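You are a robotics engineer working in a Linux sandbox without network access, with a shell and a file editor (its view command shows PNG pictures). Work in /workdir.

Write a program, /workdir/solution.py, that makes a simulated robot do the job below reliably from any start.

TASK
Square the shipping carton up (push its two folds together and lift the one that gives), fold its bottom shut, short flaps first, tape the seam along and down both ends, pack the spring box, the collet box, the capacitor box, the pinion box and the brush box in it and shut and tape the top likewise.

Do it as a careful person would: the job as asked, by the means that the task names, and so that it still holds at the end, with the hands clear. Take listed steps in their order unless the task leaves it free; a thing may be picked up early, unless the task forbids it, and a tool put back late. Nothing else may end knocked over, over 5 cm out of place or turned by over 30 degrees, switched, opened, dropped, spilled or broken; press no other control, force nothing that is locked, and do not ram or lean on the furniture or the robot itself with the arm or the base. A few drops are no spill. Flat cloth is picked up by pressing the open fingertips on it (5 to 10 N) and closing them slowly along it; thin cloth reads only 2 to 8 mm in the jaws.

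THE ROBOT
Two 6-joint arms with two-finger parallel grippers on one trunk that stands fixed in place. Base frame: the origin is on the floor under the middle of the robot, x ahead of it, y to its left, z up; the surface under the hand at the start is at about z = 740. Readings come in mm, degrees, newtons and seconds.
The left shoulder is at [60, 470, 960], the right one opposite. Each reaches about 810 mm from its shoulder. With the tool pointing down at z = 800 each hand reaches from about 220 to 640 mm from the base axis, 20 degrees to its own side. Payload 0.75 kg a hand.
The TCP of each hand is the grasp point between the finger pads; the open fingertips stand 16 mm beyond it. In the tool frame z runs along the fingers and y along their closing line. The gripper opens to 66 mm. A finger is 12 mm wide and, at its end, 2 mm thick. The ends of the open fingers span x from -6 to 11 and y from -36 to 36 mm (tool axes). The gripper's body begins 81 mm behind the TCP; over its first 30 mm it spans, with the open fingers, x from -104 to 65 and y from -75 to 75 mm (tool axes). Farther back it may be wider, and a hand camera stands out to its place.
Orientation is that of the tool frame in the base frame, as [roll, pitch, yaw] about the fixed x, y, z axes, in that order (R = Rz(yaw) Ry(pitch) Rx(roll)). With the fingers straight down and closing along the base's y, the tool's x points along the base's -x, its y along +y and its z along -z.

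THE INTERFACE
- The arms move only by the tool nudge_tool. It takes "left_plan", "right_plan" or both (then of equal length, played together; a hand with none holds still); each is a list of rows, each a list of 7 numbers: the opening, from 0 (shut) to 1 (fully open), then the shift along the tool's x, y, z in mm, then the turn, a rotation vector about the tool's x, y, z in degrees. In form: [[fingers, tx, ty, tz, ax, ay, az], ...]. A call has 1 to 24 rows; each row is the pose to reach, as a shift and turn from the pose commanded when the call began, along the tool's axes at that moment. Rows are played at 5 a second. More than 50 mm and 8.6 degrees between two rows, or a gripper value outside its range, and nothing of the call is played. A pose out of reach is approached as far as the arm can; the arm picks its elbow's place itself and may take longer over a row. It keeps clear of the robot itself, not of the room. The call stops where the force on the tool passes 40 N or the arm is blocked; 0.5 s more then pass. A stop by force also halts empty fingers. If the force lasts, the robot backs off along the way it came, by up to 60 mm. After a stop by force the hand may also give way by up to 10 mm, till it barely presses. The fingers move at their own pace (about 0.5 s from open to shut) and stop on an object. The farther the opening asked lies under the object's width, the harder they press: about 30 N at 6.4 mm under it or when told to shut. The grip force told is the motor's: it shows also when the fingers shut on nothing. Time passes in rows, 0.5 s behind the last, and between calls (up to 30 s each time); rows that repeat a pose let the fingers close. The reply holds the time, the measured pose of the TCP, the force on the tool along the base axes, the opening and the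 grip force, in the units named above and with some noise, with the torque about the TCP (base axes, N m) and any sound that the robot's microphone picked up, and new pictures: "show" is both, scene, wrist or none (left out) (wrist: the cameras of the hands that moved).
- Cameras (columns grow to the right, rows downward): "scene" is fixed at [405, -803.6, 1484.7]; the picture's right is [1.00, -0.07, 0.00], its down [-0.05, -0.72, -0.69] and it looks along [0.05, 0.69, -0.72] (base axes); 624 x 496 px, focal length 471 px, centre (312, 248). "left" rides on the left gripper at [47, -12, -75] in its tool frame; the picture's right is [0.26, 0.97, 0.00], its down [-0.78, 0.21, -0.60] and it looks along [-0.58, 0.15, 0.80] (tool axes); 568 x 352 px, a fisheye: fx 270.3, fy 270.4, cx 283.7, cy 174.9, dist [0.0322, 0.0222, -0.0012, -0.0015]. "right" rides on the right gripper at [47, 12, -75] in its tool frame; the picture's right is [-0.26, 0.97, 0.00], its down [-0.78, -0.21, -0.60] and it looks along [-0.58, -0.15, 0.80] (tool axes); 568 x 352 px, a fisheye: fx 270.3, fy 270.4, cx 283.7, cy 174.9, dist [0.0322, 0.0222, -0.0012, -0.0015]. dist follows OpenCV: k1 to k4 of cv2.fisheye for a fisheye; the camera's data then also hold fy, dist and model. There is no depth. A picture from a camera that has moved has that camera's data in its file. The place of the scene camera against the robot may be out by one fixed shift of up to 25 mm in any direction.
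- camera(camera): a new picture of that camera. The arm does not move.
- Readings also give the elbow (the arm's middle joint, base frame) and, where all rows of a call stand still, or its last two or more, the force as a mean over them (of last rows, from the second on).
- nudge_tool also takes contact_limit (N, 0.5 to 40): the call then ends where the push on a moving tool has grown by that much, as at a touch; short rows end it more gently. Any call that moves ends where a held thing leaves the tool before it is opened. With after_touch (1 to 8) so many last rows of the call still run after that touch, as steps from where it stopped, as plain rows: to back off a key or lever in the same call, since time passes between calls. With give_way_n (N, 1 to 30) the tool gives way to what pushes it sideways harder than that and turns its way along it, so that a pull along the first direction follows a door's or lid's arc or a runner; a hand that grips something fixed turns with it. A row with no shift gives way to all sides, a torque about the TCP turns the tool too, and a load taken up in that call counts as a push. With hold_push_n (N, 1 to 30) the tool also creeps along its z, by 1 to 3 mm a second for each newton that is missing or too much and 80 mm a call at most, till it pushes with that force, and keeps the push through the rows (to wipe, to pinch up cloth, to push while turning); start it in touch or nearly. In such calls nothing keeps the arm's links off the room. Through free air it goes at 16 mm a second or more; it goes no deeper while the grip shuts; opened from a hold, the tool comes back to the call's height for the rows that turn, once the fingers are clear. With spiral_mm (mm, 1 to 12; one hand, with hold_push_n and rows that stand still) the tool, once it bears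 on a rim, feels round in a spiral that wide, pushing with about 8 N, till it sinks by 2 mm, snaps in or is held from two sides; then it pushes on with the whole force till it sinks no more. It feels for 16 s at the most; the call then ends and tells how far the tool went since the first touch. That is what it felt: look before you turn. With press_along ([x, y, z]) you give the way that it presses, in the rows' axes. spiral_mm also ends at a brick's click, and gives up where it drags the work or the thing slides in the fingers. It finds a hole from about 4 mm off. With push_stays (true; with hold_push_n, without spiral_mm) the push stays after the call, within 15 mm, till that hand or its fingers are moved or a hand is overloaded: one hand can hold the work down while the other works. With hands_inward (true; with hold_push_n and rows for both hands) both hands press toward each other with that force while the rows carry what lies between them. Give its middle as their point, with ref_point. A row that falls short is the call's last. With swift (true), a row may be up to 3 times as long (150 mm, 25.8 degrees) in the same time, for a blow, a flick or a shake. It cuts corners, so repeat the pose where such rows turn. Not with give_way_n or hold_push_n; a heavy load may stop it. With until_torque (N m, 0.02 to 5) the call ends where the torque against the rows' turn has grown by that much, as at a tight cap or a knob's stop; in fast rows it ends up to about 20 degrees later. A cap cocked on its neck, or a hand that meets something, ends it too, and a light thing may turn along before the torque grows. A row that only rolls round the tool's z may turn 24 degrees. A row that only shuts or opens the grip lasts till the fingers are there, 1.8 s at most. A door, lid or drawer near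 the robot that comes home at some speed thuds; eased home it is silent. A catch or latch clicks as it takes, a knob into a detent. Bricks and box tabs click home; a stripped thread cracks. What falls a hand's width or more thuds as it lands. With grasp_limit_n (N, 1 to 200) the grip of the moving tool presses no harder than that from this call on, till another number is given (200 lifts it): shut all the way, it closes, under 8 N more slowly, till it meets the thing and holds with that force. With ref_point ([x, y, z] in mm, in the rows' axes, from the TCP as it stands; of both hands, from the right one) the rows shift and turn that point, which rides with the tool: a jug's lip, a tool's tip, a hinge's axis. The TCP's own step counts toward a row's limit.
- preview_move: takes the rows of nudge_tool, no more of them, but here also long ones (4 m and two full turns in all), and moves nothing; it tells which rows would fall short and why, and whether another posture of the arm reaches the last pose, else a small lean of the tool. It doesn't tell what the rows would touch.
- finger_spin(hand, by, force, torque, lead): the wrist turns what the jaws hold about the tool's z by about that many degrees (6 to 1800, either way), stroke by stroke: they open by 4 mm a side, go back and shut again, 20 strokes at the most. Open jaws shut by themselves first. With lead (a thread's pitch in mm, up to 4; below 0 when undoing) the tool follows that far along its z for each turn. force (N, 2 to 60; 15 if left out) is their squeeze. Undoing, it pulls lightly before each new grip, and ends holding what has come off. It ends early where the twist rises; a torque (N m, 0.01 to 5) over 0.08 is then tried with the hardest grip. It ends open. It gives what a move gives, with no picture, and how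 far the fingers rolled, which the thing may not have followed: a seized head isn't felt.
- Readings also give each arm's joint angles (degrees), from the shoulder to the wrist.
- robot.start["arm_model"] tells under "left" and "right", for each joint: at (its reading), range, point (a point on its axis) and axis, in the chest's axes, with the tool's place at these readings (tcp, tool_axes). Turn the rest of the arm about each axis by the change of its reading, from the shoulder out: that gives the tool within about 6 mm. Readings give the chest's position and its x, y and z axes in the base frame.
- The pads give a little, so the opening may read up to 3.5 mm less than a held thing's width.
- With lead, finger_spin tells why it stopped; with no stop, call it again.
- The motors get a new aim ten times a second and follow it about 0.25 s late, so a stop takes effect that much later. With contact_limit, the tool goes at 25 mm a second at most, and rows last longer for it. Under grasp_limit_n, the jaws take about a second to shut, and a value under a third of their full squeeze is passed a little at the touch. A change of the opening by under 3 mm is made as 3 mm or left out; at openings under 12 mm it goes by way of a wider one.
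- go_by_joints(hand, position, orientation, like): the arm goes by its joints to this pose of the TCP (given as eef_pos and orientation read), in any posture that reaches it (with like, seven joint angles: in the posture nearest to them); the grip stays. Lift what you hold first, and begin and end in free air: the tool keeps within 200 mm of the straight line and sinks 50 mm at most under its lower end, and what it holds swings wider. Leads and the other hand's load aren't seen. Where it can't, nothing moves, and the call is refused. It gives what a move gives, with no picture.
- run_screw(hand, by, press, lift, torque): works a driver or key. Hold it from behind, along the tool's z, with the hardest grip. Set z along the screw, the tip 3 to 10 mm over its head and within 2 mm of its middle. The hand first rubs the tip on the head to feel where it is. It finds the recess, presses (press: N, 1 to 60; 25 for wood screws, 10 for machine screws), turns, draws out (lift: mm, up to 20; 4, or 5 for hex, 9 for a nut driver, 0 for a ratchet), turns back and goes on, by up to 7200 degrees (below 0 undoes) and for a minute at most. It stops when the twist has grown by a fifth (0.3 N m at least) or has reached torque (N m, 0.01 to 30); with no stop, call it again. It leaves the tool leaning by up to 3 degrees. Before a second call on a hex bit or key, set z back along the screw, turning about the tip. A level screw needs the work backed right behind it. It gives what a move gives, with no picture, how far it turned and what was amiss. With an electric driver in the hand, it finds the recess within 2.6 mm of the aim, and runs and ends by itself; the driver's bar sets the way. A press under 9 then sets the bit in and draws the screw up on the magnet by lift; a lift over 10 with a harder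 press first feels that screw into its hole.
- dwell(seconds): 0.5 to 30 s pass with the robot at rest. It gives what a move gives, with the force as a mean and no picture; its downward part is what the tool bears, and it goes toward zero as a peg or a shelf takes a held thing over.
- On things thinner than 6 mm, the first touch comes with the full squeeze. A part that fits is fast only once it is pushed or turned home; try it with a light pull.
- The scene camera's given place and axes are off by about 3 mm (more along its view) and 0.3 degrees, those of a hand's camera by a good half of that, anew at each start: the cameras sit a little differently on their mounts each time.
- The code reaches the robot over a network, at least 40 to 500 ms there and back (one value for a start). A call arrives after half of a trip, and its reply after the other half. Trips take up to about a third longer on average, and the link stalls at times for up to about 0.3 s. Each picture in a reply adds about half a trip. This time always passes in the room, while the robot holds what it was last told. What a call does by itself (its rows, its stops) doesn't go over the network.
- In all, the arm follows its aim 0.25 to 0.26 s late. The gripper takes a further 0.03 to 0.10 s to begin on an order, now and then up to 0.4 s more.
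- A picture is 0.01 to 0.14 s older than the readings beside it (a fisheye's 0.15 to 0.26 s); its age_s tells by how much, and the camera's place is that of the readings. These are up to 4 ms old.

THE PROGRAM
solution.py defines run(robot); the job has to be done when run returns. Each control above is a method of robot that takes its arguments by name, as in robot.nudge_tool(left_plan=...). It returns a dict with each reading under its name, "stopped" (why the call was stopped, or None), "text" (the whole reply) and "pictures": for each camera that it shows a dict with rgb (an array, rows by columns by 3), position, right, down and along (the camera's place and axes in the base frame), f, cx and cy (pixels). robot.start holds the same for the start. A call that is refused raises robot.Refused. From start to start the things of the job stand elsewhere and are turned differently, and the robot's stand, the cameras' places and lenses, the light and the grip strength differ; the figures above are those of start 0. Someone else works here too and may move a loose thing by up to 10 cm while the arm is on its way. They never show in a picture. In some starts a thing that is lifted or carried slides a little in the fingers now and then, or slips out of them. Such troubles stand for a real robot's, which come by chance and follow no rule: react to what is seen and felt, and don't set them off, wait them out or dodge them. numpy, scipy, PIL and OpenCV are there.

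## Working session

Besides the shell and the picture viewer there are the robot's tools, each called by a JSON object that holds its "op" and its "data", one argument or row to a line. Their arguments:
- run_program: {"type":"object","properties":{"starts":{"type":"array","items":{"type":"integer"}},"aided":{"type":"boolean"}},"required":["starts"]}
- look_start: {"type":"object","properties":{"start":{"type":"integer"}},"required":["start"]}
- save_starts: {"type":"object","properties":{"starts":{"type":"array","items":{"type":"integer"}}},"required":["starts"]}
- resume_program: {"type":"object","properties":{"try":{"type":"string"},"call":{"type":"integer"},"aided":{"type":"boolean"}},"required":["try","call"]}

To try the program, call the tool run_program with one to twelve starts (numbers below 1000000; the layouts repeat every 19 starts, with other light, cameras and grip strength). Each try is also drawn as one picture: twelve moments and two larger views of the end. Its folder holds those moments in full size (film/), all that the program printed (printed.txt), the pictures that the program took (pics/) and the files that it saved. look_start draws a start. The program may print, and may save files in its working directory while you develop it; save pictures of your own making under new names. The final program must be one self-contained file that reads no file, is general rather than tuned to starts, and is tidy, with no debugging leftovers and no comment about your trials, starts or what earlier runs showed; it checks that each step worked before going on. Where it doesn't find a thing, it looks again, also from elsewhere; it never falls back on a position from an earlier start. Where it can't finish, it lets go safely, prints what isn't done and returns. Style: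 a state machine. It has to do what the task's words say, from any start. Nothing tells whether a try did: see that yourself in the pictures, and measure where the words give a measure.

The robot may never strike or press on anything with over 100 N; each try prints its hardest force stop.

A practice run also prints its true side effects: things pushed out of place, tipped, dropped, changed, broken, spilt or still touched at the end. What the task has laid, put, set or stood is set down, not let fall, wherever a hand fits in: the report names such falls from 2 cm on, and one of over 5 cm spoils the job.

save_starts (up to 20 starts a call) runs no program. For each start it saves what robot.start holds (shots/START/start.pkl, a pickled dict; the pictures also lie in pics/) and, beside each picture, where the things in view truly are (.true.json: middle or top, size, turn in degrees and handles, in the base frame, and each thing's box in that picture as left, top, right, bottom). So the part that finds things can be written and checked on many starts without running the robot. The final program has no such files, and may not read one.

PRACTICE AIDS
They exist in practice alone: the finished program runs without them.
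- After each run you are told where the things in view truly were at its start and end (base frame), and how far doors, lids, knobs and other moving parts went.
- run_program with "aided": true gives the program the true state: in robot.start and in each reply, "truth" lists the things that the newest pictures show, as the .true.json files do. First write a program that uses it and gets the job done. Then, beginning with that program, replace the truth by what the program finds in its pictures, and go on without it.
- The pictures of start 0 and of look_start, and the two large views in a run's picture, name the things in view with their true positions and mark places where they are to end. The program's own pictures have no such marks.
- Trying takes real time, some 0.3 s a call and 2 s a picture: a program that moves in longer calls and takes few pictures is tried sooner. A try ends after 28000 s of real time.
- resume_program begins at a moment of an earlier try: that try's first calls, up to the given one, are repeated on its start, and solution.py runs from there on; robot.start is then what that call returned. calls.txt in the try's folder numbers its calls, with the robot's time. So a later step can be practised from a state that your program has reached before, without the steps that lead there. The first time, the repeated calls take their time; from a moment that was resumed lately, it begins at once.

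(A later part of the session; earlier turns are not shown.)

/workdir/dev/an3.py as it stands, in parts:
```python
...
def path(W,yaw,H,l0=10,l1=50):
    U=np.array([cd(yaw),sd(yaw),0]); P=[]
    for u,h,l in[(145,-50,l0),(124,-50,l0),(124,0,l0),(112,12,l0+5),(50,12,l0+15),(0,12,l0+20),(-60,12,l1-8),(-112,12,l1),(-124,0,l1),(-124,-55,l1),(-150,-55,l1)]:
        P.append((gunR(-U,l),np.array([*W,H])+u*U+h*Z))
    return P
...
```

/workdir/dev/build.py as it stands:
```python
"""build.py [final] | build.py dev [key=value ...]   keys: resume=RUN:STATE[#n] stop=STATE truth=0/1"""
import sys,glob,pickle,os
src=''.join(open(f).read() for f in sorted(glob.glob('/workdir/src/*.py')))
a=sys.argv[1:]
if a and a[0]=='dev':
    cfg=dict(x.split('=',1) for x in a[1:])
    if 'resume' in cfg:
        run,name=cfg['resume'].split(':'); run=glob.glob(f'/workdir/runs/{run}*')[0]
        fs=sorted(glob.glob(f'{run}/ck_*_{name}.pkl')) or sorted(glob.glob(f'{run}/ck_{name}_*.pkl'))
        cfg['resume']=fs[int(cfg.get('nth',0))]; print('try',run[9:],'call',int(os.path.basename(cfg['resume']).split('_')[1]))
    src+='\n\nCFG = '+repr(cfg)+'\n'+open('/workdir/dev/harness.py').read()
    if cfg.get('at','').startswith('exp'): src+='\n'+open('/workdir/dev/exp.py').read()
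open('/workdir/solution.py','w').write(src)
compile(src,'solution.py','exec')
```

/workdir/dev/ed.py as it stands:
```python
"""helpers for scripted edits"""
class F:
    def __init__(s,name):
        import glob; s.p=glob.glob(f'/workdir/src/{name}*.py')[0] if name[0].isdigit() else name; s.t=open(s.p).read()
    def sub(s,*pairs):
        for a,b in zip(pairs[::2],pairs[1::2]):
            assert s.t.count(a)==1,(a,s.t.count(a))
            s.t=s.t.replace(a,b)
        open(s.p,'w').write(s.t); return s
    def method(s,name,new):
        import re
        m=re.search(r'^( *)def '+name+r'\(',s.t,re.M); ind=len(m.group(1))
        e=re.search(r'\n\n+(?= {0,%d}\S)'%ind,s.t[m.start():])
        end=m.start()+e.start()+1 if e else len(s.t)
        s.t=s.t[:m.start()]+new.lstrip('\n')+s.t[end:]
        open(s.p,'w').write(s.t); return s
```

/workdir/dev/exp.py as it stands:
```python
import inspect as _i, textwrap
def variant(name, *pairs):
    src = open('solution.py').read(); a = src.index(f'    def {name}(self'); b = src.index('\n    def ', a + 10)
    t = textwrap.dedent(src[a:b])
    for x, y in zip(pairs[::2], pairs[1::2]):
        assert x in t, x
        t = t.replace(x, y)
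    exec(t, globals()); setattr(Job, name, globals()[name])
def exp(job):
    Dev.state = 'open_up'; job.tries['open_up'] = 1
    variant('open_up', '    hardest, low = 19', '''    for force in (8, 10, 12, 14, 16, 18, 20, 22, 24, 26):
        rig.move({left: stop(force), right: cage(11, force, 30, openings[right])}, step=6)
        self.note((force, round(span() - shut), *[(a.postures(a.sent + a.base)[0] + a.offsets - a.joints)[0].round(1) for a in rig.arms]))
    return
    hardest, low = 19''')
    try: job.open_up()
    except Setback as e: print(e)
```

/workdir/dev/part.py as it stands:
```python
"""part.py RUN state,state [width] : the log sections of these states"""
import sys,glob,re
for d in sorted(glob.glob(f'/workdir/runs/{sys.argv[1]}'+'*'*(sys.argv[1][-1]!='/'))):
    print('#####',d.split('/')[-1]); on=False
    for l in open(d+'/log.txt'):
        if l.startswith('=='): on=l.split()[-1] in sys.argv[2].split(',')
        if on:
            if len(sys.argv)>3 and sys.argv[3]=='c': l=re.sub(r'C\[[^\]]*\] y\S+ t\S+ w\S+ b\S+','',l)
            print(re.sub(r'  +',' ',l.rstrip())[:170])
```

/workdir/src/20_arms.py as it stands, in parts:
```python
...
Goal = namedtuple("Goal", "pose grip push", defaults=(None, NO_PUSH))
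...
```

```bash
cd /workdir; cat > /tmp/e.py <<'E'
import sys; sys.path.insert(0,'/workdir/dev')
from ed import F
F('40').sub('Goal(aside, push=-16 * Z)','Goal(aside, push=-22 * Z)')
E
python /tmp/e.py; for s in 2 3 7 8; do echo "--- $s"; grep -v "^#\|^ " runs/099_start$s/log.txt | awk '{ if ($1=="==") printf "%s ", $5; else printf "\n   [%s]\n", $0 }' | cut -c1-600; echo; done
```

```text
--- 2
survey seek clear clear clear slide open_up place square_up crease_short crease_short fold_short fold_long place take_gun tape 
   [tape: the roller does not meet the carton]
put_gun check_tape 
   [check_tape: the tape is not whole]
take_gun tape 
   [tape: the roller does not meet the carton]
put_gun check_tape 
   [check_tape: the tape is not whole]
take_gun tape 
   [tape: the roller does not meet the carton]
put_gun check_tape swing turn_over place splay pack 
   [!! STOP 637 stopped in row 5 (left hand): the held thing left the tool; the commanded pose is now the measured one]

   [pack: stopped in row 5 (left hand): the held thing left the tool; the commanded pose is now the measured one]
seek pack pack pack pack pack pack pack pack pack pack crease_short crease_short fold_short fold_long take_gun tape 
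   [tape: the roller does not meet the carton]
put_gun check_tape 
   [check_tape: the tape is not whole]
take_gun tape 
   [tape: the roller does not meet the carton]
put_gun check_tape 
   [check_tape: the tape is not whole]
take_gun tape put_gun check_tape 
   [The carton is packed, shut and taped.]

   [end r=2269 cpu=134]

--- 3
survey seek clear 
   [clear: the fingers have missed the pinion box]
seek clear open_up place crease_short crease_short fold_short fold_long take_gun tape 
   [tape: the roller does not meet the carton]
put_gun check_tape 
   [check_tape: the tape is not whole]
take_gun 
   [!! STOP 301 stopped in row 15 (right hand): the held thing left the tool; the commanded pose is now the measured one]

   [take_gun: stopped in row 15 (right hand): the held thing left the tool; the commanded pose is now the measured one]
seek take_gun tape 
   [tape: the roller does not meet the carton]
put_gun check_tape 
   [check_tape: the tape is not whole]
take_gun tape 
   [tape: the roller does not meet the carton]
put_gun check_tape 
   [check_tape: the tape is not whole]
place take_gun tape put_gun check_tape swing turn_over place splay pack pack pack pack pack pack pack pack pack pack crease_short crease_short fold_short fold_long take_gun tape put_gun check_tape 
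   [The carton is packed, shut and taped.]

   [end r=1917 cpu=87]

--- 7
survey seek clear clear clear slide slide open_up place square_up crease_short crease_short fold_short fold_long place take_gun tape 
   [tape: the roller does not meet the carton]
put_gun check_tape 
   [check_tape: the tape is not whole]
take_gun tape 
   [tape: the roller does not meet the carton]
put_gun check_tape 
   [check_tape: the tape is not whole]
take_gun tape 
   [tape: the roller does not meet the carton]
put_gun check_tape swing turn_over place splay pack pack pack pack pack pack pack pack pack crease_short crease_short fold_short fold_long take_gun 
   [!! STOP 941 stopped in row 8 (right hand): the held thing left the tool; the commanded pose is now the measured one]

   [take_gun: stopped in row 8 (right hand): the held thing left the tool; the commanded pose is now the measured one]
seek take_gun tape put_gun check_tape 
   [The carton is packed, shut and taped.]

   [end r=2008 cpu=90]

--- 8
survey seek clear slide open_up place square_up crease_short crease_short fold_short fold_long take_gun tape put_gun check_tape swing turn_over place splay pack pack pack 
   [pack: the pinion box is not where it was]
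seek pack pack pack pack pack pack pack 
   [pack: the collet box has moved]
pack pack pack 
   [pack: the capacitor box is not where it was]
seek pack crease_short crease_short fold_short fold_long take_gun tape put_gun check_tape 
   [The carton is packed, shut and taped.]

   [end r=1514 cpu=81]
```

```bash
cd /workdir; ls runs/099_start2 | grep -v "^ck_\|^rec_"; python dev/part.py 099_start2/ splay,pack | cut -c1-170
```

```text
calls.txt
film
film.png
log.txt
pics
plays.txt
printed.txt
solution.py
##### 
== #603 t=1537 r=1168 splay
#605 [(-38, 0), (30, 5)] l[0 0 4]o0 r[-1 1 1]o0 C[ 445 -159 790] y-44 t0 w92 b-0/1/-0/0
 locate 0.88 d[0 0 0] y-0 w1 b1/0/0/0 C[ 445 -159 790] y-44 t0 w92 b-0/1/-0/0
#611 [0. 0.] l[-2 -1 -1]o0 r[-1 2 2]o0 C[ 445 -157 790] y-46 t0 w92 b-0/-6/-0/-7
#612 [0. 0.] l[-4 -3 -3]o0 r[-3 3 1]o0 C[ 442 -157 790] y-47 t0 w92 b-0/-14/-0/-15
#613 [ 0. -0.] l[-4 -3 -3]o0 r[-4 3 0]o0 C[ 443 -157 790] y-47 t0 w92 b-0/-24/-0/-26
#614 [ 0. -0.2] l[-8 -7 1]o0 r[-2 5 2]o0 C[ 443 -157 790] y-47 t0 w93 b-0/-30/-0/-33
#615 [0. 0.] l[-9 -7 1]o0 r[-2 4 2]o0 C[ 442 -157 790] y-47 t0 w93 b-0/-30/-0/-34
#616 [0. 0.] l[-9 -7 0]o0 r[-2 4 2]o0 C[ 442 -157 790] y-47 t0 w93 b-0/-30/-0/-35
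#617 [0. 0.] l[-9 -7 3]o0 r[-2 5 3]o0 C[ 442 -157 790] y-47 t0 w93 b-0/-43/-0/-48
#618 [0. 0.] l[-8 -6 2]o0 r[-2 5 3]o0 C[ 442 -157 790] y-47 t0 w93 b-0/-44/-0/-48
#619 [0. 0.] l[-8 -6 1]o0 r[-2 4 3]o0 C[ 442 -157 790] y-47 t0 w93 b-0/-45/-0/-49
#620 [0. 0.] l[-4 -3 -5]o0 r[0 4 5]o0 C[ 442 -157 790] y-47 t0 w93 b-0/-67/-0/-62
#621 [-0.5 0. ] l[-6 -2 -9]o0 r[-2 2 -2]o0 C[ 442 -157 790] y-47 t0 w93 b-0/-86/-0/-85
#622 [-2. -0.4] l[-7 -3 -8]o0 r[ 0 3 -1]o0 C[ 442 -157 790] y-46 t0 w93 b-0/-100/-0/-100
 carton 0.79 d[3 0 0] y-0 w0 b2/-1/-1/-1 C[ 444 -156 790] y-47 t0 w93 b-0/-60/-1/-60 6s
== #629 t=1600 r=1217 pack
 locate pin 0.92 d[ 5 -1 0] y-1
#636 ('picked', 'pinion', (0, 0, 0)) l[-1 1 0]o49 C[ 444 -156 790] y-47 t0 w93 b2/-60/-1/-60
!! STOP 637 stopped in row 5 (left hand): the held thing left the tool; the commanded pose is now the measured one
pack: stopped in row 5 (left hand): the held thing left the tool; the commanded pose is now the measured one
== #649 t=1648 r=1243 pack
 locate pin 0.90 d[ 8 -1 0] y-1
#656 ('picked', 'pinion', (0, 0, 0)) l[0 1 0]o49
#660 ('down', 'pinion') l[-1 0 3]o49 box[-209 94 -31] y-22 t2
 locate pin 0.88 d[ 6 -1 0] y-1
== #666 t=1689 r=1267 pack
 locate pin 0.84 d[ 0 -2 0] y-1
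#679 ('picked', 'pinion', (0, 10, 0)) r[-1 1 -1]o49
 locate 0.80 d[3 2 0] y-0 w1 b-0/-2/-1/-1 C[ 444 -156 790] y-47 t0 w93 b-0/-60/-1/-60
#688 ('down', 'pinion') r[ 0 0 -1]o49 C[ 444 -156 790] y-47 t0 w93 b-0/-61/-1/-60 box[ 0 -49 -24] y-0 t1
 carton 0.79 d[2 0 0] y-0 w0 b2/-1/-0/-1 C[ 445 -156 790] y-47 t0 w93 b-0/-60/-1/-60 4s
== #696 t=1751 r=1311 pack
 locate spr 0.91 d[ 8 -3 0] y-1
#704 ('picked', 'spring', (0, 0, 0)) l[-2 0 -2]o39 C[ 444 -156 790] y-47 t0 w93 b2/-60/-1/-60
#708 ('down', 'spring') l[-3 3 -2]o39 box[-214 95 -37] y-41 t1
 locate spr 0.91 d[ 6 -2 0] y-1
== #714 t=1799 r=1336 pack
 locate spr 0.89 d[-1 -2 0] y-1
#724 ('picked', 'spring', (0, 19, 0)) r[1 0 0]o39
 locate 0.79 d[ 2 -2 0] y-1 w1 b1/1/1/-1 C[ 444 -156 790] y-47 t0 w93 b-0/-60/-1/-60
#735 ('down', 'spring') r[1 1 1]o39 C[ 444 -156 790] y-47 t0 w93 b2/-60/-1/-61 box[-72 -29 -25] y-0 t6
 carton 0.81 d[ 3 -1 0] y-0 w0 b2/-2/-1/-1 C[ 442 -157 790] y-46 t0 w93 b-0/-60/-1/-60
== #743 t=1862 r=1381 pack
 locate bru 0.92 d[ 6 -2 0] y-1
#751 ('picked', 'brush', (0, 0, 0)) l[ 0 1 -1]o35 C[ 442 -157 790] y-46 t0 w93 b2/-60/-1/-60
#756 ('down', 'brush') l[-1 0 1]o35 box[-210 98 -38] y-43 t1
 locate bru 0.90 d[ 6 -2 0] y-1
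== #762 t=1910 r=1405 pack
 locate bru 0.88 d[-1 -3 0] y-1
#772 ('picked', 'brush', (0, 19, 0)) r[ 1 -2 -3]o35
 locate 0.83 d[1 0 0] y-1 w0 b0/-2/1/-1 C[ 442 -157 790] y-46 t0 w93 b-0/-60/-1/-60
#781 ('down', 'brush') r[1 2 1]o35 C[ 442 -157 791] y-46 t0 w93 b-0/-61/-2/-64 box[ 73 -28 -22] y2 t6
 carton 0.81 d[ 3 -1 0] y-0 w0 b2/-1/-1/-1 C[ 442 -158 790] y-46 t0 w93 b-0/-60/-1/-60
== #789 t=1964 r=1446 pack
 locate col 0.92 d[ 8 -2 0] y-0
#797 ('picked', 'collet', (0, 0, 0)) l[ 0 2 -1]o41 C[ 442 -158 790] y-46 t0 w93 b2/-60/-1/-60
#801 ('down', 'collet') l[-1 1 0]o41 box[-210 99 -35] y-23 t0
 locate col 0.92 d[ 5 -2 0] y-1
== #807 t=2010 r=1471 pack
 locate col 0.92 d[5 0 0] y-0
#817 ('picked', 'collet', (2, -11, 0)) r[ 0 -1 -3]o41
 locate 0.78 d[1 2 0] y-0 w1 b-1/-4/0/-2 C[ 442 -158 790] y-46 t0 w93 b-0/-60/-1/-60
#827 ('down', 'collet') r[-2 -3 -5]o41 C[ 442 -158 791] y-46 t0 w93 b2/-60/-1/-61 box[-29 30 -26] y0 t7
 carton 0.83 d[3 0 0] y-0 w0 b2/-1/-0/-2 C[ 442 -158 790] y-46 t0 w93 b-0/-60/-1/-60
== #835 t=2063 r=1512 pack
 locate cap 0.92 d[ 9 -2 0] y-1
#842 ('picked', 'capacitor', (0, 0, 0)) l[0 1 0]o44 C[ 442 -158 790] y-46 t0 w93 b2/-60/-1/-60
#847 ('down', 'capacitor') l[-1 1 1]o44 box[-210 99 -34] y-23 t0
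 locate cap 0.92 d[ 5 -2 0] y-1
== #853 t=2109 r=1539 pack
 locate cap 0.92 d[5 0 0] y-1
#863 ('picked', 'capacitor', (2, -11, 0)) r[ 0 -1 -3]o44
 locate 0.76 d[2 1 0] y-0 w0 b0/-2/-1/-2 C[ 442 -158 790] y-46 t0 w93 b-0/-60/-1/-60
#872 ('down', 'capacitor') r[-2 -2 -2]o44 C[ 442 -158 791] y-46 t0 w93 b-0/-60/-1/-61 box[ 32 31 -26] y-1 t8
 carton 0.82 d[ 3 -1 0] y-0 w0 b2/-2/-0/-2 C[ 442 -158 790] y-46 t0 w93 b-0/-60/-1/-60
```

```bash
cd /workdir; python dev/build.py dev
```

```text
(no output)
```

{"op": "run_program", "data": {
  "starts": [1,4,11,16,32,33,34,36,19,24],
  "aided": true
}}

```text
start 1: the program ran to its end; ended at 1774 s after 635 calls; force stops 0; side effects: none; picture: runs/101_start1/film.png
truly, at the start (base frame, mm): shipping carton middle [499.0, -151.0, 742.0], turned -73.0 degrees; spring box middle [354.0, 261.0, 753.0], turned -102.0 degrees; shipping carton inside top [458.0, -163.0, 818.0], turned -73.0 degrees; collet box middle [385.0, 162.0, 755.0], turned -50.0 degrees; capacitor box middle [387.0, 47.0, 756.0], turned 134.0 degrees; pinion box middle [475.0, 183.0, 758.0], turned 106.0 degrees; brush box middle [551.0, 96.0, 752.0], turned -33.0 degrees; shipping carton left bottom flap middle [410.0, -141.0, 748.0], turned to 0.0 degrees (shut 90.0, open 0.0); shipping carton front bottom flap middle [416.0, -176.0, 742.0], turned to 0.0 degrees (shut 90.0, open 0.0); shipping carton back bottom flap middle [458.0, -319.0, 751.0], turned to 0.0 degrees (shut 90.0, open 0.0); shipping carton left wall middle [489.0, -117.0, 748.0], turned to 2.0 degrees (shut 90.0, open 0.0); shipping carton back wall middle [541.0, -295.0, 751.0], turned to 178.0 degrees (shut 90.0, open 0.0); shipping carton left top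 flap middle [568.0, -94.0, 748.0], turned to 0.0 degrees (shut 90.0, open 0.0); shipping carton front top flap middle [581.0, -127.0, 742.0], turned to 0.0 degrees (shut 90.0, open 0.0); shipping carton back top flap middle [624.0, -270.0, 751.0], turned to 0.0 degrees (shut 90.0, open 0.0)
truly, at the end (base frame, mm): shipping carton middle [398.0, -210.0, 864.0], turned -50.0 degrees; spring box middle [354.0, 261.0, 753.0], turned -102.0 degrees; shipping carton inside top [457.0, -161.0, 906.0], turned -50.0 degrees; collet box middle [385.0, 162.0, 755.0], turned -50.0 degrees; capacitor box middle [438.0, 256.0, 756.0], turned 1.0 degrees; pinion box middle [475.0, 183.0, 758.0], turned 106.0 degrees; brush box middle [551.0, 96.0, 752.0], turned -33.0 degrees
truly, parts that move: shipping carton left bottom flap turns from 90 (shut) to 0 (open) degrees: 0 at the start, -1.6 to 141.1 on the way, 89.9 at the end; shipping carton front bottom flap turns from 90 (shut) to 0 (open) degrees: 0 at the start, -1.9 to 90.3 on the way, 90.2 at the end; shipping carton back bottom flap turns from 90 (shut) to 0 (open) degrees: 0 at the start, -6.6 to 90.3 on the way, 90.2 at the end; shipping carton left wall turns from 90 (shut) to 0 (open) degrees: 2 at the start, 2 to 135 on the way, 88.7 at the end; shipping carton back wall turns from 90 (shut) to 0 (open) degrees: 178 at the start, 45 to 178 on the way, 91.3 at the end; shipping carton left top flap turns from 90 (shut) to 0 (open) degrees: 0 at the start, 0 to 0 on the way, -0 at the end; shipping carton front top flap turns from 90 (shut) to 0 (open) degrees: 0 at the start, 0 to 17.7 on the way, 4.9 at the end; shipping carton back top flap turns from 90 (shut) to 0 (open) degrees: 0 at the start, -2.7 to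 4.5 on the way, -0.1 at the end
check_tape: the tape is not whole
tape: the roller does not meet the carton
check_tape: the tape is not whole
!! STOP 423 stopped in row 9 (right hand): the held thing left the tool; the commanded pose is now the measured one
take_gun: stopped in row 9 (right hand): the held thing left the tool; the commanded pose is now the measured one
tape: the roller does not meet the carton
check_tape: the tape is not whole
tape: the roller does not meet the carton
check_tape: the tape is not whole
Giving up at 'take_gun': the bottom is not shut and taped; the spring box is not packed; the collet box is not packed; the capacitor box is 
end r=1199 cpu=43

start 4: the program ran to its end; ended at 301 s after 122 calls; force stops 0; side effects: none; picture: runs/101_start4/film.png
truly, at the start (base frame, mm): shipping carton middle [471.0, -193.0, 742.0], turned -95.0 degrees; spring box middle [531.0, 100.0, 753.0], turned -130.0 degrees; shipping carton inside top [429.0, -190.0, 818.0], turned -95.0 degrees; collet box middle [452.0, 56.0, 755.0], turned 92.0 degrees; capacitor box middle [357.0, 45.0, 756.0], turned 25.0 degrees; pinion box middle [302.0, -48.0, 758.0], turned 63.0 degrees; brush box middle [323.0, 176.0, 752.0], turned -115.0 degrees; shipping carton front bottom flap middle [385.0, -186.0, 742.0], turned to 0.0 degrees (shut 90.0, open 0.0); shipping carton left bottom flap middle [392.0, -151.0, 748.0], turned to 0.0 degrees (shut 90.0, open 0.0); shipping carton back bottom flap middle [373.0, -335.0, 751.0], turned to 0.0 degrees (shut 90.0, open 0.0); shipping carton left wall middle [474.0, -158.0, 748.0], turned to 2.0 degrees (shut 90.0, open 0.0); shipping carton right bottom flap middle [374.0, -371.0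, 744.0], turned to -0.0 degrees (shut 90.0, open 0.0); shipping carton back wall middle [459.0, -342.0, 751.0], turned to 178.0 degrees (shut 90.0, open 0.0); shipping carton right wall middle [456.0, -378.0, 744.0], turned to 2.0 degrees (shut 90.0, open 0.0); shipping carton left top flap middle [556.0, -165.0, 748.0], turned to 0.0 degrees (shut 90.0, open 0.0); shipping carton front top flap middle [557.0, -200.0, 742.0], turned to 0.0 degrees (shut 90.0, open 0.0)
truly, at the end (base frame, mm): shipping carton middle [471.0, -193.0, 742.0], turned -95.0 degrees; spring box middle [531.0, 100.0, 753.0], turned -130.0 degrees; shipping carton inside top [429.0, -190.0, 818.0], turned -95.0 degrees; collet box middle [416.0, 243.0, 755.0], turned 0.0 degrees; capacitor box middle [506.0, 259.0, 756.0], turned 0.0 degrees; pinion box middle [413.0, 168.0, 758.0], turned 0.0 degrees; brush box middle [323.0, 176.0, 752.0], turned -115.0 degrees; red tape gun middle [464.0, -599.0, 769.0], turned 22.0 degrees; shipping carton right bottom flap middle [374.0, -371.0, 744.0], turned to -0.0 degrees (shut 90.0, open 0.0); shipping carton back bottom flap middle [373.0, -335.0, 751.0], turned to 0.0 degrees (shut 90.0, open 0.0)
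truly, parts that move: shipping carton front bottom flap turns from 90 (shut) to 0 (open) degrees: 0 at the start, 0 to 0 on the way, 0 at the end; shipping carton left bottom flap turns from 90 (shut) to 0 (open) degrees: 0 at the start, 0 to 0 on the way, 0 at the end; shipping carton back bottom flap turns from 90 (shut) to 0 (open) degrees: 0 at the start, 0 to 0 on the way, 0 at the end; shipping carton left wall turns from 90 (shut) to 0 (open) degrees: 2 at the start, 2 to 2 on the way, 2 at the end; shipping carton right bottom flap turns from 90 (shut) to 0 (open) degrees: -0 at the start, -0 to -0 on the way, -0 at the end; shipping carton back wall turns from 90 (shut) to 0 (open) degrees: 178 at the start, 178 to 178 on the way, 178 at the end; shipping carton right wall turns from 90 (shut) to 0 (open) degrees: 2 at the start, 2 to 2 on the way, 2 at the end; shipping carton left top flap turns from 90 (shut) to 0 (open) degrees: 0 at the start, 0 to 0 on the way, 0 at the end
clear: a box cannot be moved out of the way
clear: a box cannot be moved out of the way
clear: a box cannot be moved out of the way
clear: a box cannot be moved out of the way
clear: a box cannot be moved out of the way
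clear: a box cannot be moved out of the way
clear: a box cannot be moved out of the way
clear: a box cannot be moved out of the way
clear: a box cannot be moved out of the way
clear: a box cannot be moved out of the way
clear: a box cannot be moved out of the way
Giving up at 'clear': the bottom is not shut and taped; the spring box is not packed; the collet box is not packed; the capacitor box is not
end r=178 cpu=7

start 11: the program ran to its end; ended at 1891 s after 821 calls; force stops 0; side effects: none; picture: runs/101_start11/film.png
truly, at the start (base frame, mm): shipping carton middle [456.0, -153.0, 742.0], turned -71.0 degrees; spring box middle [329.0, 196.0, 753.0], turned 74.0 degrees; shipping carton inside top [417.0, -167.0, 818.0], turned -71.0 degrees; collet box middle [425.0, 69.0, 755.0], turned 102.0 degrees; capacitor box middle [542.0, 163.0, 756.0], turned -89.0 degrees; pinion box middle [513.0, 307.0, 758.0], turned 4.0 degrees; brush box middle [552.0, 78.0, 752.0], turned 154.0 degrees; shipping carton back bottom flap middle [425.0, -324.0, 751.0], turned to 0.0 degrees (shut 90.0, open 0.0); shipping carton front bottom flap middle [375.0, -182.0, 742.0], turned to 0.0 degrees (shut 90.0, open 0.0); shipping carton left bottom flap middle [367.0, -148.0, 748.0], turned to 0.0 degrees (shut 90.0, open 0.0); shipping carton back wall middle [506.0, -295.0, 751.0], turned to 178.0 degrees (shut 90.0, open 0.0); shipping carton left wall middle [445.0, -120.0, 748.0], turned to 2.0 degrees (shut 90.0, open 0.0); shipping carton back top flap middle [588.0, -266.0, 751.0], turned to 0.0 degrees (shut 90.0, open 0.0); shipping carton front top flap middle [538.0, -125.0, 742.0], turned to 0.0 degrees (shut 90.0, open 0.0);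 shipping carton left top flap middle [522.0, -93.0, 748.0], turned to 0.0 degrees (shut 90.0, open 0.0); red tape gun middle [657.0, -518.0, 769.0], turned 24.0 degrees
truly, at the end (base frame, mm): shipping carton middle [492.0, -108.0, 790.0], turned -43.0 degrees; shipping carton inside top [440.0, -165.0, 748.0], turned -43.0 degrees
truly, parts that move: shipping carton back bottom flap turns from 90 (shut) to 0 (open) degrees: 0 at the start, -5.1 to 90.3 on the way, 90 at the end; shipping carton front bottom flap turns from 90 (shut) to 0 (open) degrees: 0 at the start, -1.8 to 90.3 on the way, 90 at the end; shipping carton left bottom flap turns from 90 (shut) to 0 (open) degrees: 0 at the start, -1.8 to 141.2 on the way, 89.7 at the end; shipping carton back wall turns from 90 (shut) to 0 (open) degrees: 178 at the start, 45 to 178 on the way, 91 at the end; shipping carton left wall turns from 90 (shut) to 0 (open) degrees: 2 at the start, 2 to 135 on the way, 89 at the end; shipping carton back top flap turns from 90 (shut) to 0 (open) degrees: 0 at the start, -96.6 to 90.4 on the way, 90 at the end; shipping carton front top flap turns from 90 (shut) to 0 (open) degrees: 0 at the start, -107.8 to 90.4 on the way, 90.3 at the end; shipping carton left top flap turns from 90 (shut) to 0 (open) degrees: 0 at the start, -3.3 to 142.5 on the way, 90 at the end
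!! 137 left hand out of reach, approached as far as the arm can: row 1 (row 1: the arm can't take that pose from this posture; short by 0.0 
The carton is packed, shut and taped.
end r=1347 cpu=74

start 16: the program ran to its end; ended at 2203 s after 871 calls; force stops 0; side effects: none; picture: runs/101_start16/film.png
truly, at the start (base frame, mm): shipping carton middle [496.0, -186.0, 742.0], turned -73.0 degrees; spring box middle [493.0, 232.0, 753.0], turned -134.0 degrees; shipping carton inside top [456.0, -198.0, 818.0], turned -73.0 degrees; collet box middle [298.0, 104.0, 755.0], turned 137.0 degrees; capacitor box middle [464.0, 4.0, 756.0], turned 71.0 degrees; pinion box middle [289.0, 193.0, 758.0], turned 21.0 degrees; brush box middle [348.0, -7.0, 752.0], turned -83.0 degrees; shipping carton front bottom flap middle [414.0, -211.0, 742.0], turned to 0.0 degrees (shut 90.0, open 0.0); shipping carton left bottom flap middle [407.0, -177.0, 748.0], turned to 0.0 degrees (shut 90.0, open 0.0); shipping carton back bottom flap middle [458.0, -355.0, 751.0], turned to 0.0 degrees (shut 90.0, open 0.0); shipping carton left wall middle [486.0, -152.0, 748.0], turned to 2.0 degrees (shut 90.0, open 0.0); shipping carton back wall middle [540.0, -329.0, 751.0], turned to 178.0 degrees (shut 90.0, open 0.0); shipping carton left top flap middle [565.0, -128.0, 748.0], turned to 0.0 degrees (shut 90.0, open 0.0); shipping carton front top flap middle [579.0, -161.0, 742.0], turned to 0.0 degrees (shut 90.0, open 0.0); shipping carton back top flap middle [623.0, -304.0, 751.0], turned to 0.0 degrees (shut 90.0, open 0.0)
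truly, at the end (base frame, mm): shipping carton middle [490.0, -109.0, 790.0], turned -43.0 degrees; shipping carton inside top [437.0, -165.0, 748.0], turned -43.0 degrees
truly, parts that move: shipping carton front bottom flap turns from 90 (shut) to 0 (open) degrees: 0 at the start, -3.8 to 90.3 on the way, 90 at the end; shipping carton left bottom flap turns from 90 (shut) to 0 (open) degrees: 0 at the start, -1.5 to 143.4 on the way, 89.7 at the end; shipping carton back bottom flap turns from 90 (shut) to 0 (open) degrees: 0 at the start, -6.5 to 90.4 on the way, 90 at the end; shipping carton left wall turns from 90 (shut) to 0 (open) degrees: 2 at the start, 2 to 135 on the way, 87.5 at the end; shipping carton back wall turns from 90 (shut) to 0 (open) degrees: 178 at the start, 45 to 178 on the way, 92.5 at the end; shipping carton left top flap turns from 90 (shut) to 0 (open) degrees: 0 at the start, -1.8 to 142.5 on the way, 90 at the end; shipping carton front top flap turns from 90 (shut) to 0 (open) degrees: 0 at the start, -103.5 to 90.3 on the way, 90.3 at the end; shipping carton back top flap turns from 90 (shut) to 0 (open) degrees: 0 at the start, -98.1 to 90.3 on the way, 89.9 at the end
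!! 168 left hand out of reach, approached as far as the arm can: row 1 (row 1: the arm can't take that pose from this posture; short by 0.0 
tape: the right arm finds no way to do that there
The carton is packed, shut and taped.
end r=1590 cpu=86

start 32: the program ran to its end; ended at 2333 s after 994 calls; force stops 0; side effects: none; picture: runs/101_start32/film.png
truly, at the start (base frame, mm): spring box middle [299.0, 15.0, 753.0], turned -166.0 degrees; shipping carton inside top [426.0, -164.0, 818.0], turned -81.0 degrees; collet box middle [334.0, 137.0, 755.0], turned 130.0 degrees; capacitor box middle [383.0, 19.0, 756.0], turned -81.0 degrees; pinion box middle [474.0, 189.0, 758.0], turned -179.0 degrees; brush box middle [493.0, 88.0, 752.0], turned -100.0 degrees; shipping carton front bottom flap middle [382.0, -171.0, 742.0], turned to 0.0 degrees (shut 90.0, open 0.0); shipping carton left bottom flap middle [381.0, -135.0, 748.0], turned to 0.0 degrees (shut 90.0, open 0.0); shipping carton back bottom flap middle [406.0, -319.0, 751.0], turned to 0.0 degrees (shut 90.0, open 0.0); shipping carton left wall middle [462.0, -122.0, 748.0], turned to 2.0 degrees (shut 90.0, open 0.0); shipping carton back wall middle [491.0, -305.0, 751.0], turned to 178.0 degrees (shut 90.0, open 0.0); shipping carton right bottom flap middle [415.0, -353.0, 744.0], turned to -0.0 degrees (shut 90.0, open 0.0); shipping carton right wall middle [497.0, -340.0, 744.0], turned to 2.0 degrees (shut 90.0, open 0.0); shipping carton left top flap middle [544.0, -109.0, 748.0], turned to 0.0 degrees (shut 90.0, open 0.0); shipping carton front top flap middle [553.0, -143.0, 742.0], turned to 0.0 degrees (shut 90.0, open 0.0); shipping carton back top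 flap middle [577.0, -291.0, 751.0], turned to 0.0 degrees (shut 90.0, open 0.0)
truly, at the end (base frame, mm): shipping carton middle [488.0, -103.0, 790.0], turned -43.0 degrees; shipping carton inside top [436.0, -159.0, 748.0], turned -43.0 degrees
truly, parts that move: shipping carton front bottom flap turns from 90 (shut) to 0 (open) degrees: 0 at the start, -0.4 to 90.3 on the way, 90 at the end; shipping carton left bottom flap turns from 90 (shut) to 0 (open) degrees: 0 at the start, -1.5 to 143.1 on the way, 89.7 at the end; shipping carton back bottom flap turns from 90 (shut) to 0 (open) degrees: 0 at the start, -5.6 to 90.3 on the way, 90 at the end; shipping carton left wall turns from 90 (shut) to 0 (open) degrees: 2 at the start, 2 to 135 on the way, 88.2 at the end; shipping carton back wall turns from 90 (shut) to 0 (open) degrees: 178 at the start, 45 to 178 on the way, 91.8 at the end; shipping carton right bottom flap turns from 90 (shut) to 0 (open) degrees: -0 at the start, -3.6 to 144 on the way, 89.7 at the end; shipping carton right wall turns from 90 (shut) to 0 (open) degrees: 2 at the start, 2 to 135 on the way, 88.2 at the end; shipping carton left top flap turns from 90 (shut) to 0 (open) degrees: 0 at the start, -1.4 to 142.5 on the way, 90 at the end
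tape: the roller does not meet the carton
check_tape: the tape is not whole
The carton is packed, shut and taped.
end r=1598 cpu=79

start 33: the program ran to its end; ended at 1474 s after 566 calls; force stops 0; side effects: none; picture: runs/101_start33/film.png
truly, at the start (base frame, mm): spring box middle [302.0, 197.0, 753.0], turned 113.0 degrees; shipping carton inside top [420.0, -36.0, 818.0], turned -97.0 degrees; collet box middle [303.0, 300.0, 755.0], turned -41.0 degrees; capacitor box middle [405.0, 155.0, 756.0], turned -81.0 degrees; pinion box middle [529.0, 182.0, 758.0], turned 48.0 degrees; brush box middle [299.0, 96.0, 752.0], turned 173.0 degrees; shipping carton back bottom flap middle [359.0, -180.0, 751.0], turned to 0.0 degrees (shut 90.0, open 0.0); shipping carton right bottom flap middle [359.0, -215.0, 744.0], turned to -0.0 degrees (shut 90.0, open 0.0); shipping carton front bottom flap middle [376.0, -31.0, 742.0], turned to 0.0 degrees (shut 90.0, open 0.0); shipping carton back wall middle [444.0, -190.0, 751.0], turned to 178.0 degrees (shut 90.0, open 0.0); shipping carton left bottom flap middle [384.0, 4.0, 748.0], turned to 0.0 degrees (shut 90.0, open 0.0); shipping carton right wall middle [440.0, -225.0, 744.0], turned to 2.0 degrees (shut 90.0, open 0.0); shipping carton left wall middle [466.0, -6.0, 748.0], turned to 2.0 degrees (shut 90.0, open 0.0); shipping carton back top flap middle [530.0, -200.0, 751.0], turned to 0.0 degrees (shut 90.0, open 0.0); shipping carton right top flap middle [522.0, -234.0, 744.0], turned to -0.0 degrees (shut 90.0, open 0.0); shipping carton front top flap middle [547.0, -51.0, 742.0], turned to 0.0 degrees (shut 90.0, open 0.0)
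truly, at the end (base frame, mm): shipping carton middle [494.0, -104.0, 790.0], turned -46.0 degrees; spring box middle [302.0, 197.0, 753.0], turned 113.0 degrees; shipping carton inside top [438.0, -157.0, 748.0], turned -46.0 degrees; collet box middle [303.0, 300.0, 755.0], turned -41.0 degrees; capacitor box middle [405.0, 155.0, 756.0], turned -81.0 degrees; pinion box middle [375.0, 64.0, 758.0], turned -91.0 degrees; brush box middle [416.0, 257.0, 752.0], turned 180.0 degrees; shipping carton back top flap middle [363.0, -237.0, 858.0], turned to -58.7 degrees (shut 90.0, open 0.0)
truly, parts that move: shipping carton back bottom flap turns from 90 (shut) to 0 (open) degrees: 0 at the start, -9.8 to 90.4 on the way, 90 at the end; shipping carton right bottom flap turns from 90 (shut) to 0 (open) degrees: -0 at the start, -3.1 to 145 on the way, 89.7 at the end; shipping carton front bottom flap turns from 90 (shut) to 0 (open) degrees: 0 at the start, 0 to 90.3 on the way, 90 at the end; shipping carton back wall turns from 90 (shut) to 0 (open) degrees: 178 at the start, 45 to 178 on the way, 92.6 at the end; shipping carton left bottom flap turns from 90 (shut) to 0 (open) degrees: 0 at the start, -6.1 to 142.8 on the way, 89.7 at the end; shipping carton right wall turns from 90 (shut) to 0 (open) degrees: 2 at the start, 2 to 135 on the way, 87.4 at the end; shipping carton left wall turns from 90 (shut) to 0 (open) degrees: 2 at the start, 2 to 135 on the way, 87.4 at the end; shipping carton back top flap turns from 90 (shut) to 0 (open) degrees: 0 at the start, -99.3 to 1.9 on the way, -58.7 at the end
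!! 128 left hand out of reach, approached as far as the arm can: row 1 (row 1: the arm can't take that pose from this posture; short by 0.0 
Giving up at 'pack': the spring box is not packed; the collet box is not packed; the capacitor box is not packed; the pinion box is not pack
end r=980 cpu=44

start 34: the program ran to its end; ended at 3475 s after 1475 calls; force stops 0; side effects: none; picture: runs/101_start34/film.png
truly, at the start (base frame, mm): spring box middle [331.0, 90.0, 753.0], turned 2.0 degrees; shipping carton inside top [428.0, -155.0, 818.0], turned -75.0 degrees; collet box middle [566.0, 96.0, 755.0], turned 117.0 degrees; capacitor box middle [478.0, 195.0, 756.0], turned -23.0 degrees; pinion box middle [328.0, 183.0, 758.0], turned -26.0 degrees; brush box middle [438.0, 68.0, 752.0], turned 55.0 degrees; shipping carton front bottom flap middle [385.0, -166.0, 742.0], turned to 0.0 degrees (shut 90.0, open 0.0); shipping carton left bottom flap middle [380.0, -131.0, 748.0], turned to 0.0 degrees (shut 90.0, open 0.0); shipping carton back bottom flap middle [424.0, -311.0, 751.0], turned to 0.0 degrees (shut 90.0, open 0.0); shipping carton left wall middle [459.0, -110.0, 748.0], turned to 2.0 degrees (shut 90.0, open 0.0); shipping carton right bottom flap middle [437.0, -344.0, 744.0], turned to -0.0 degrees (shut 90.0, open 0.0); shipping carton back wall middle [507.0, -288.0, 751.0], turned to 178.0 degrees (shut 90.0, open 0.0); shipping carton right wall middle [517.0, -322.0, 744.0], turned to 2.0 degrees (shut 90.0, open 0.0); shipping carton left top flap middle [539.0, -88.0, 748.0], turned to 0.0 degrees (shut 90.0, open 0.0); shipping carton front top flap middle [552.0, -121.0, 742.0], turned to 0.0 degrees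 (shut 90.0, open 0.0); shipping carton back top flap middle [591.0, -266.0, 751.0], turned to 0.0 degrees (shut 90.0, open 0.0)
truly, at the end (base frame, mm): shipping carton middle [507.0, -126.0, 790.0], turned -43.0 degrees; shipping carton inside top [454.0, -182.0, 748.0], turned -43.0 degrees
truly, parts that move: shipping carton front bottom flap turns from 90 (shut) to 0 (open) degrees: 0 at the start, -1.4 to 90.3 on the way, 90 at the end; shipping carton left bottom flap turns from 90 (shut) to 0 (open) degrees: 0 at the start, -1.2 to 143.2 on the way, 89.7 at the end; shipping carton back bottom flap turns from 90 (shut) to 0 (open) degrees: 0 at the start, -5.5 to 90.3 on the way, 90 at the end; shipping carton left wall turns from 90 (shut) to 0 (open) degrees: 2 at the start, 2 to 135 on the way, 87.9 at the end; shipping carton right bottom flap turns from 90 (shut) to 0 (open) degrees: -0 at the start, -4.9 to 146.2 on the way, 89.8 at the end; shipping carton back wall turns from 90 (shut) to 0 (open) degrees: 178 at the start, 45 to 178 on the way, 92.1 at the end; shipping carton right wall turns from 90 (shut) to 0 (open) degrees: 2 at the start, 2 to 135 on the way, 87.9 at the end; shipping carton left top flap turns from 90 (shut) to 0 (open) degrees: 0 at the start, 0 to 142.5 on the way, 90 at the end
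!! 180 left hand out of reach, approached as far as the arm can: row 1 (row 1: the arm can't take that pose from this posture; short by 0.0 
check_tape: the tape is not whole
check_tape: the tape is not whole
check_tape: the tape is not whole
tape: the tape does not take
check_tape: the tape is not whole
tape: the roller does not meet the carton
check_tape: the tape is not whole
check_tape: the tape is not whole
check_tape: the tape is not whole
Giving up at 'take_gun': the top is not shut and taped.
end r=2508 cpu=106

start 36: the program ran to its end; ended at 1985 s after 837 calls; force stops 0; side effects: none; picture: runs/101_start36/film.png
truly, at the start (base frame, mm): shipping carton middle [362.0, -101.0, 742.0], turned -66.0 degrees; spring box middle [317.0, 106.0, 753.0], turned -157.0 degrees; shipping carton inside top [323.0, -118.0, 818.0], turned -66.0 degrees; collet box middle [554.0, 73.0, 755.0], turned -72.0 degrees; capacitor box middle [430.0, 112.0, 756.0], turned -74.0 degrees; pinion box middle [512.0, 170.0, 758.0], turned 71.0 degrees; brush box middle [421.0, 228.0, 752.0], turned 12.0 degrees; shipping carton left top flap middle [423.0, -36.0, 748.0], turned to 0.0 degrees (shut 90.0, open 0.0); shipping carton left bottom flap middle [272.0, -103.0, 748.0], turned to 0.0 degrees (shut 90.0, open 0.0); shipping carton left wall middle [347.0, -69.0, 748.0], turned to 2.0 degrees (shut 90.0, open 0.0); shipping carton front bottom flap middle [283.0, -136.0, 742.0], turned to 0.0 degrees (shut 90.0, open 0.0); shipping carton front top flap middle [440.0, -66.0, 742.0], turned to 0.0 degrees (shut 90.0, open 0.0); shipping carton back bottom flap middle [344.0, -273.0, 751.0], turned to 0.0 degrees (shut 90.0, open 0.0);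 shipping carton back wall middle [423.0, -238.0, 751.0], turned to 178.0 degrees (shut 90.0, open 0.0); shipping carton right bottom flap middle [362.0, -304.0, 744.0], turned to -0.0 degrees (shut 90.0, open 0.0); shipping carton right wall middle [437.0, -270.0, 744.0], turned to 2.0 degrees (shut 90.0, open 0.0)
truly, at the end (base frame, mm): shipping carton middle [494.0, -92.0, 790.0], turned -42.0 degrees; shipping carton inside top [443.0, -148.0, 748.0], turned -42.0 degrees
truly, parts that move: shipping carton left top flap turns from 90 (shut) to 0 (open) degrees: 0 at the start, 0 to 142.5 on the way, 90 at the end; shipping carton left bottom flap turns from 90 (shut) to 0 (open) degrees: 0 at the start, -7.7 to 143.2 on the way, 89.7 at the end; shipping carton left wall turns from 90 (shut) to 0 (open) degrees: 2 at the start, 2 to 135 on the way, 88.1 at the end; shipping carton front bottom flap turns from 90 (shut) to 0 (open) degrees: 0 at the start, -2.6 to 90.3 on the way, 90 at the end; shipping carton front top flap turns from 90 (shut) to 0 (open) degrees: 0 at the start, -99.3 to 90.3 on the way, 90.3 at the end; shipping carton back bottom flap turns from 90 (shut) to 0 (open) degrees: 0 at the start, -10.2 to 90.3 on the way, 90 at the end; shipping carton back wall turns from 90 (shut) to 0 (open) degrees: 178 at the start, 45 to 178 on the way, 91.9 at the end; shipping carton right bottom flap turns from 90 (shut) to 0 (open) degrees: -0 at the start, -5.6 to 145.6 on the way, 89.7 at the end
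pack: the fingers have missed the pinion box
The carton is packed, shut and taped.
end r=1362 cpu=93

start 19: the program ran to its end; ended at 3223 s after 1166 calls; force stops 0; side effects: sp pinion was dropped, not set down; picture: runs/101_start19/film.png
truly, at the start (base frame, mm): shipping carton middle [422.0, -254.0, 742.0], turned -56.0 degrees; spring box middle [583.0, 19.0, 753.0], turned 175.0 degrees; shipping carton inside top [387.0, -278.0, 818.0], turned -56.0 degrees; collet box middle [509.0, 152.0, 755.0], turned 123.0 degrees; capacitor box middle [377.0, 64.0, 756.0], turned 170.0 degrees; pinion box middle [358.0, 172.0, 758.0], turned -117.0 degrees; brush box middle [491.0, -15.0, 752.0], turned 129.0 degrees; shipping carton left bottom flap middle [334.0, -271.0, 748.0], turned to 0.0 degrees (shut 90.0, open 0.0); shipping carton front bottom flap middle [350.0, -302.0, 742.0], turned to 0.0 degrees (shut 90.0, open 0.0); shipping carton left wall middle [402.0, -225.0, 748.0], turned to 2.0 degrees (shut 90.0, open 0.0); shipping carton back bottom flap middle [433.0, -427.0, 751.0], turned to 0.0 degrees (shut 90.0, open 0.0); shipping carton back wall middle [505.0, -379.0, 751.0], turned to 178.0 degrees (shut 90.0, open 0.0); shipping carton right bottom flap middle [456.0, -454.0, 744.0], turned to -0.0 degrees (shut 90.0, open 0.0); shipping carton left top flap middle [471.0, -179.0, 748.0], turned to 0.0 degrees (shut 90.0, open 0.0); shipping carton front top flap middle [494.0, -206.0, 742.0], turned to 0.0 degrees (shut 90.0, open 0.0); shipping carton right wall middle [524.0, -408.0, 744.0], turned to 2.0 degrees (shut 90.0, open 0.0)
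truly, at the end (base frame, mm): shipping carton middle [509.0, -100.0, 790.0], turned -48.0 degrees; spring box middle [382.0, -126.0, 760.0], turned 132.0 degrees; collet box middle [459.0, -103.0, 798.0], turned 36.0 degrees; capacitor box middle [508.0, -165.0, 763.0], turned 42.0 degrees; pinion box middle [459.0, -88.0, 765.0], turned 131.0 degrees; shipping carton back top flap middle [376.0, -230.0, 859.0], turned to -57.0 degrees (shut 90.0, open 0.0)
truly, parts that move: shipping carton left bottom flap turns from 90 (shut) to 0 (open) degrees: 0 at the start, -7.8 to 145.6 on the way, 89.7 at the end; shipping carton front bottom flap turns from 90 (shut) to 0 (open) degrees: 0 at the start, -1.4 to 90.3 on the way, 90 at the end; shipping carton left wall turns from 90 (shut) to 0 (open) degrees: 2 at the start, 2 to 135 on the way, 87.4 at the end; shipping carton back bottom flap turns from 90 (shut) to 0 (open) degrees: 0 at the start, -6.4 to 90.3 on the way, 90 at the end; shipping carton back wall turns from 90 (shut) to 0 (open) degrees: 178 at the start, 45 to 178 on the way, 92.6 at the end; shipping carton right bottom flap turns from 90 (shut) to 0 (open) degrees: -0 at the start, -4.2 to 147 on the way, 89.7 at the end; shipping carton left top flap turns from 90 (shut) to 0 (open) degrees: 0 at the start, -1.7 to 105.1 on the way, 62.7 at the end; shipping carton front top flap turns from 90 (shut) to 0 (open) degrees: 0 at the start, -88.4 to 9.2 on the way, -51 at the end
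tape: the carton is not as it was
tape: the carton is not as it was
tape: the carton is not as it was
inspect: the carton is not in sight
inspect: the carton is not in sight
pack: the carton is not as it was
!! STOP 649 stopped in row 12 (right hand): the held thing left the tool; the commanded pose is now the measured one
put_back: stopped in row 12 (right hand): the held thing left the tool; the commanded pose is now the measured one
inspect: the carton is not in sight
inspect: the carton is not in sight
pack: the carton is not as it was
inspect: the carton is not in sight
inspect: the carton is not in sight
pack: the fingers have missed the pinion box
pack: the carton is not as it was
!! STOP 813 stopped in row 4 (right hand): the held thing left the tool; the commanded pose is now the measured one
put_back: stopped in row 4 (right hand): the held thing left the tool; the commanded pose is now the measured one
inspect: the carton is not in sight
inspect: the carton is not in sight
Giving up at 'fold_short': the top is not shut and taped.
end r=2244 cpu=264

start 24: the program ran to its end; ended at 1975 s after 851 calls; force stops 0; side effects: none; picture: runs/101_start24/film.png
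truly, at the start (base frame, mm): shipping carton middle [411.0, -121.0, 742.0], turned -48.0 degrees; spring box middle [374.0, 194.0, 753.0], turned 61.0 degrees; shipping carton inside top [380.0, -150.0, 818.0], turned -48.0 degrees; collet box middle [292.0, 251.0, 755.0], turned -73.0 degrees; capacitor box middle [305.0, 105.0, 756.0], turned 89.0 degrees; pinion box middle [607.0, 109.0, 758.0], turned -51.0 degrees; brush box middle [522.0, 89.0, 752.0], turned -60.0 degrees; shipping carton left bottom flap middle [326.0, -151.0, 748.0], turned to 0.0 degrees (shut 90.0, open 0.0); shipping carton left wall middle [387.0, -95.0, 748.0], turned to 2.0 degrees (shut 90.0, open 0.0); shipping carton front bottom flap middle [347.0, -179.0, 742.0], turned to 0.0 degrees (shut 90.0, open 0.0); shipping carton left top flap middle [448.0, -40.0, 748.0], turned to 0.0 degrees (shut 90.0, open 0.0); shipping carton front top flap middle [474.0, -63.0, 742.0], turned to 0.0 degrees (shut 90.0, open 0.0); shipping carton back bottom flap middle [448.0, -290.0, 751.0], turned to 0.0 degrees (shut 90.0, open 0.0); shipping carton back wall middle [512.0, -232.0, 751.0], turned to 178.0 degrees (shut 90.0, open 0.0); shipping carton right wall middle [536.0, -258.0, 744.0], turned to 2.0 degrees (shut 90.0, open 0.0); shipping carton back top flap middle [576.0, -174.0, 751.0], turned to 0.0 degrees (shut 90.0, open 0.0)
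truly, at the end (base frame, mm): shipping carton middle [492.0, -99.0, 790.0], turned -44.0 degrees; shipping carton inside top [439.0, -155.0, 748.0], turned -44.0 degrees
truly, parts that move: shipping carton left bottom flap turns from 90 (shut) to 0 (open) degrees: 0 at the start, -1.7 to 145.2 on the way, 89.7 at the end; shipping carton left wall turns from 90 (shut) to 0 (open) degrees: 2 at the start, 2 to 135 on the way, 87.5 at the end; shipping carton front bottom flap turns from 90 (shut) to 0 (open) degrees: 0 at the start, -1.4 to 90.3 on the way, 90 at the end; shipping carton left top flap turns from 90 (shut) to 0 (open) degrees: 0 at the start, -2.2 to 142.6 on the way, 90 at the end; shipping carton front top flap turns from 90 (shut) to 0 (open) degrees: 0 at the start, -88.7 to 90.3 on the way, 90.3 at the end; shipping carton back bottom flap turns from 90 (shut) to 0 (open) degrees: 0 at the start, -8.9 to 90.3 on the way, 90 at the end; shipping carton back wall turns from 90 (shut) to 0 (open) degrees: 178 at the start, 45 to 178 on the way, 92.5 at the end; shipping carton right wall turns from 90 (shut) to 0 (open) degrees: 2 at the start, 2 to 135 on the way, 87.5 at the end
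The carton is packed, shut and taped.
end r=1387 cpu=73
```

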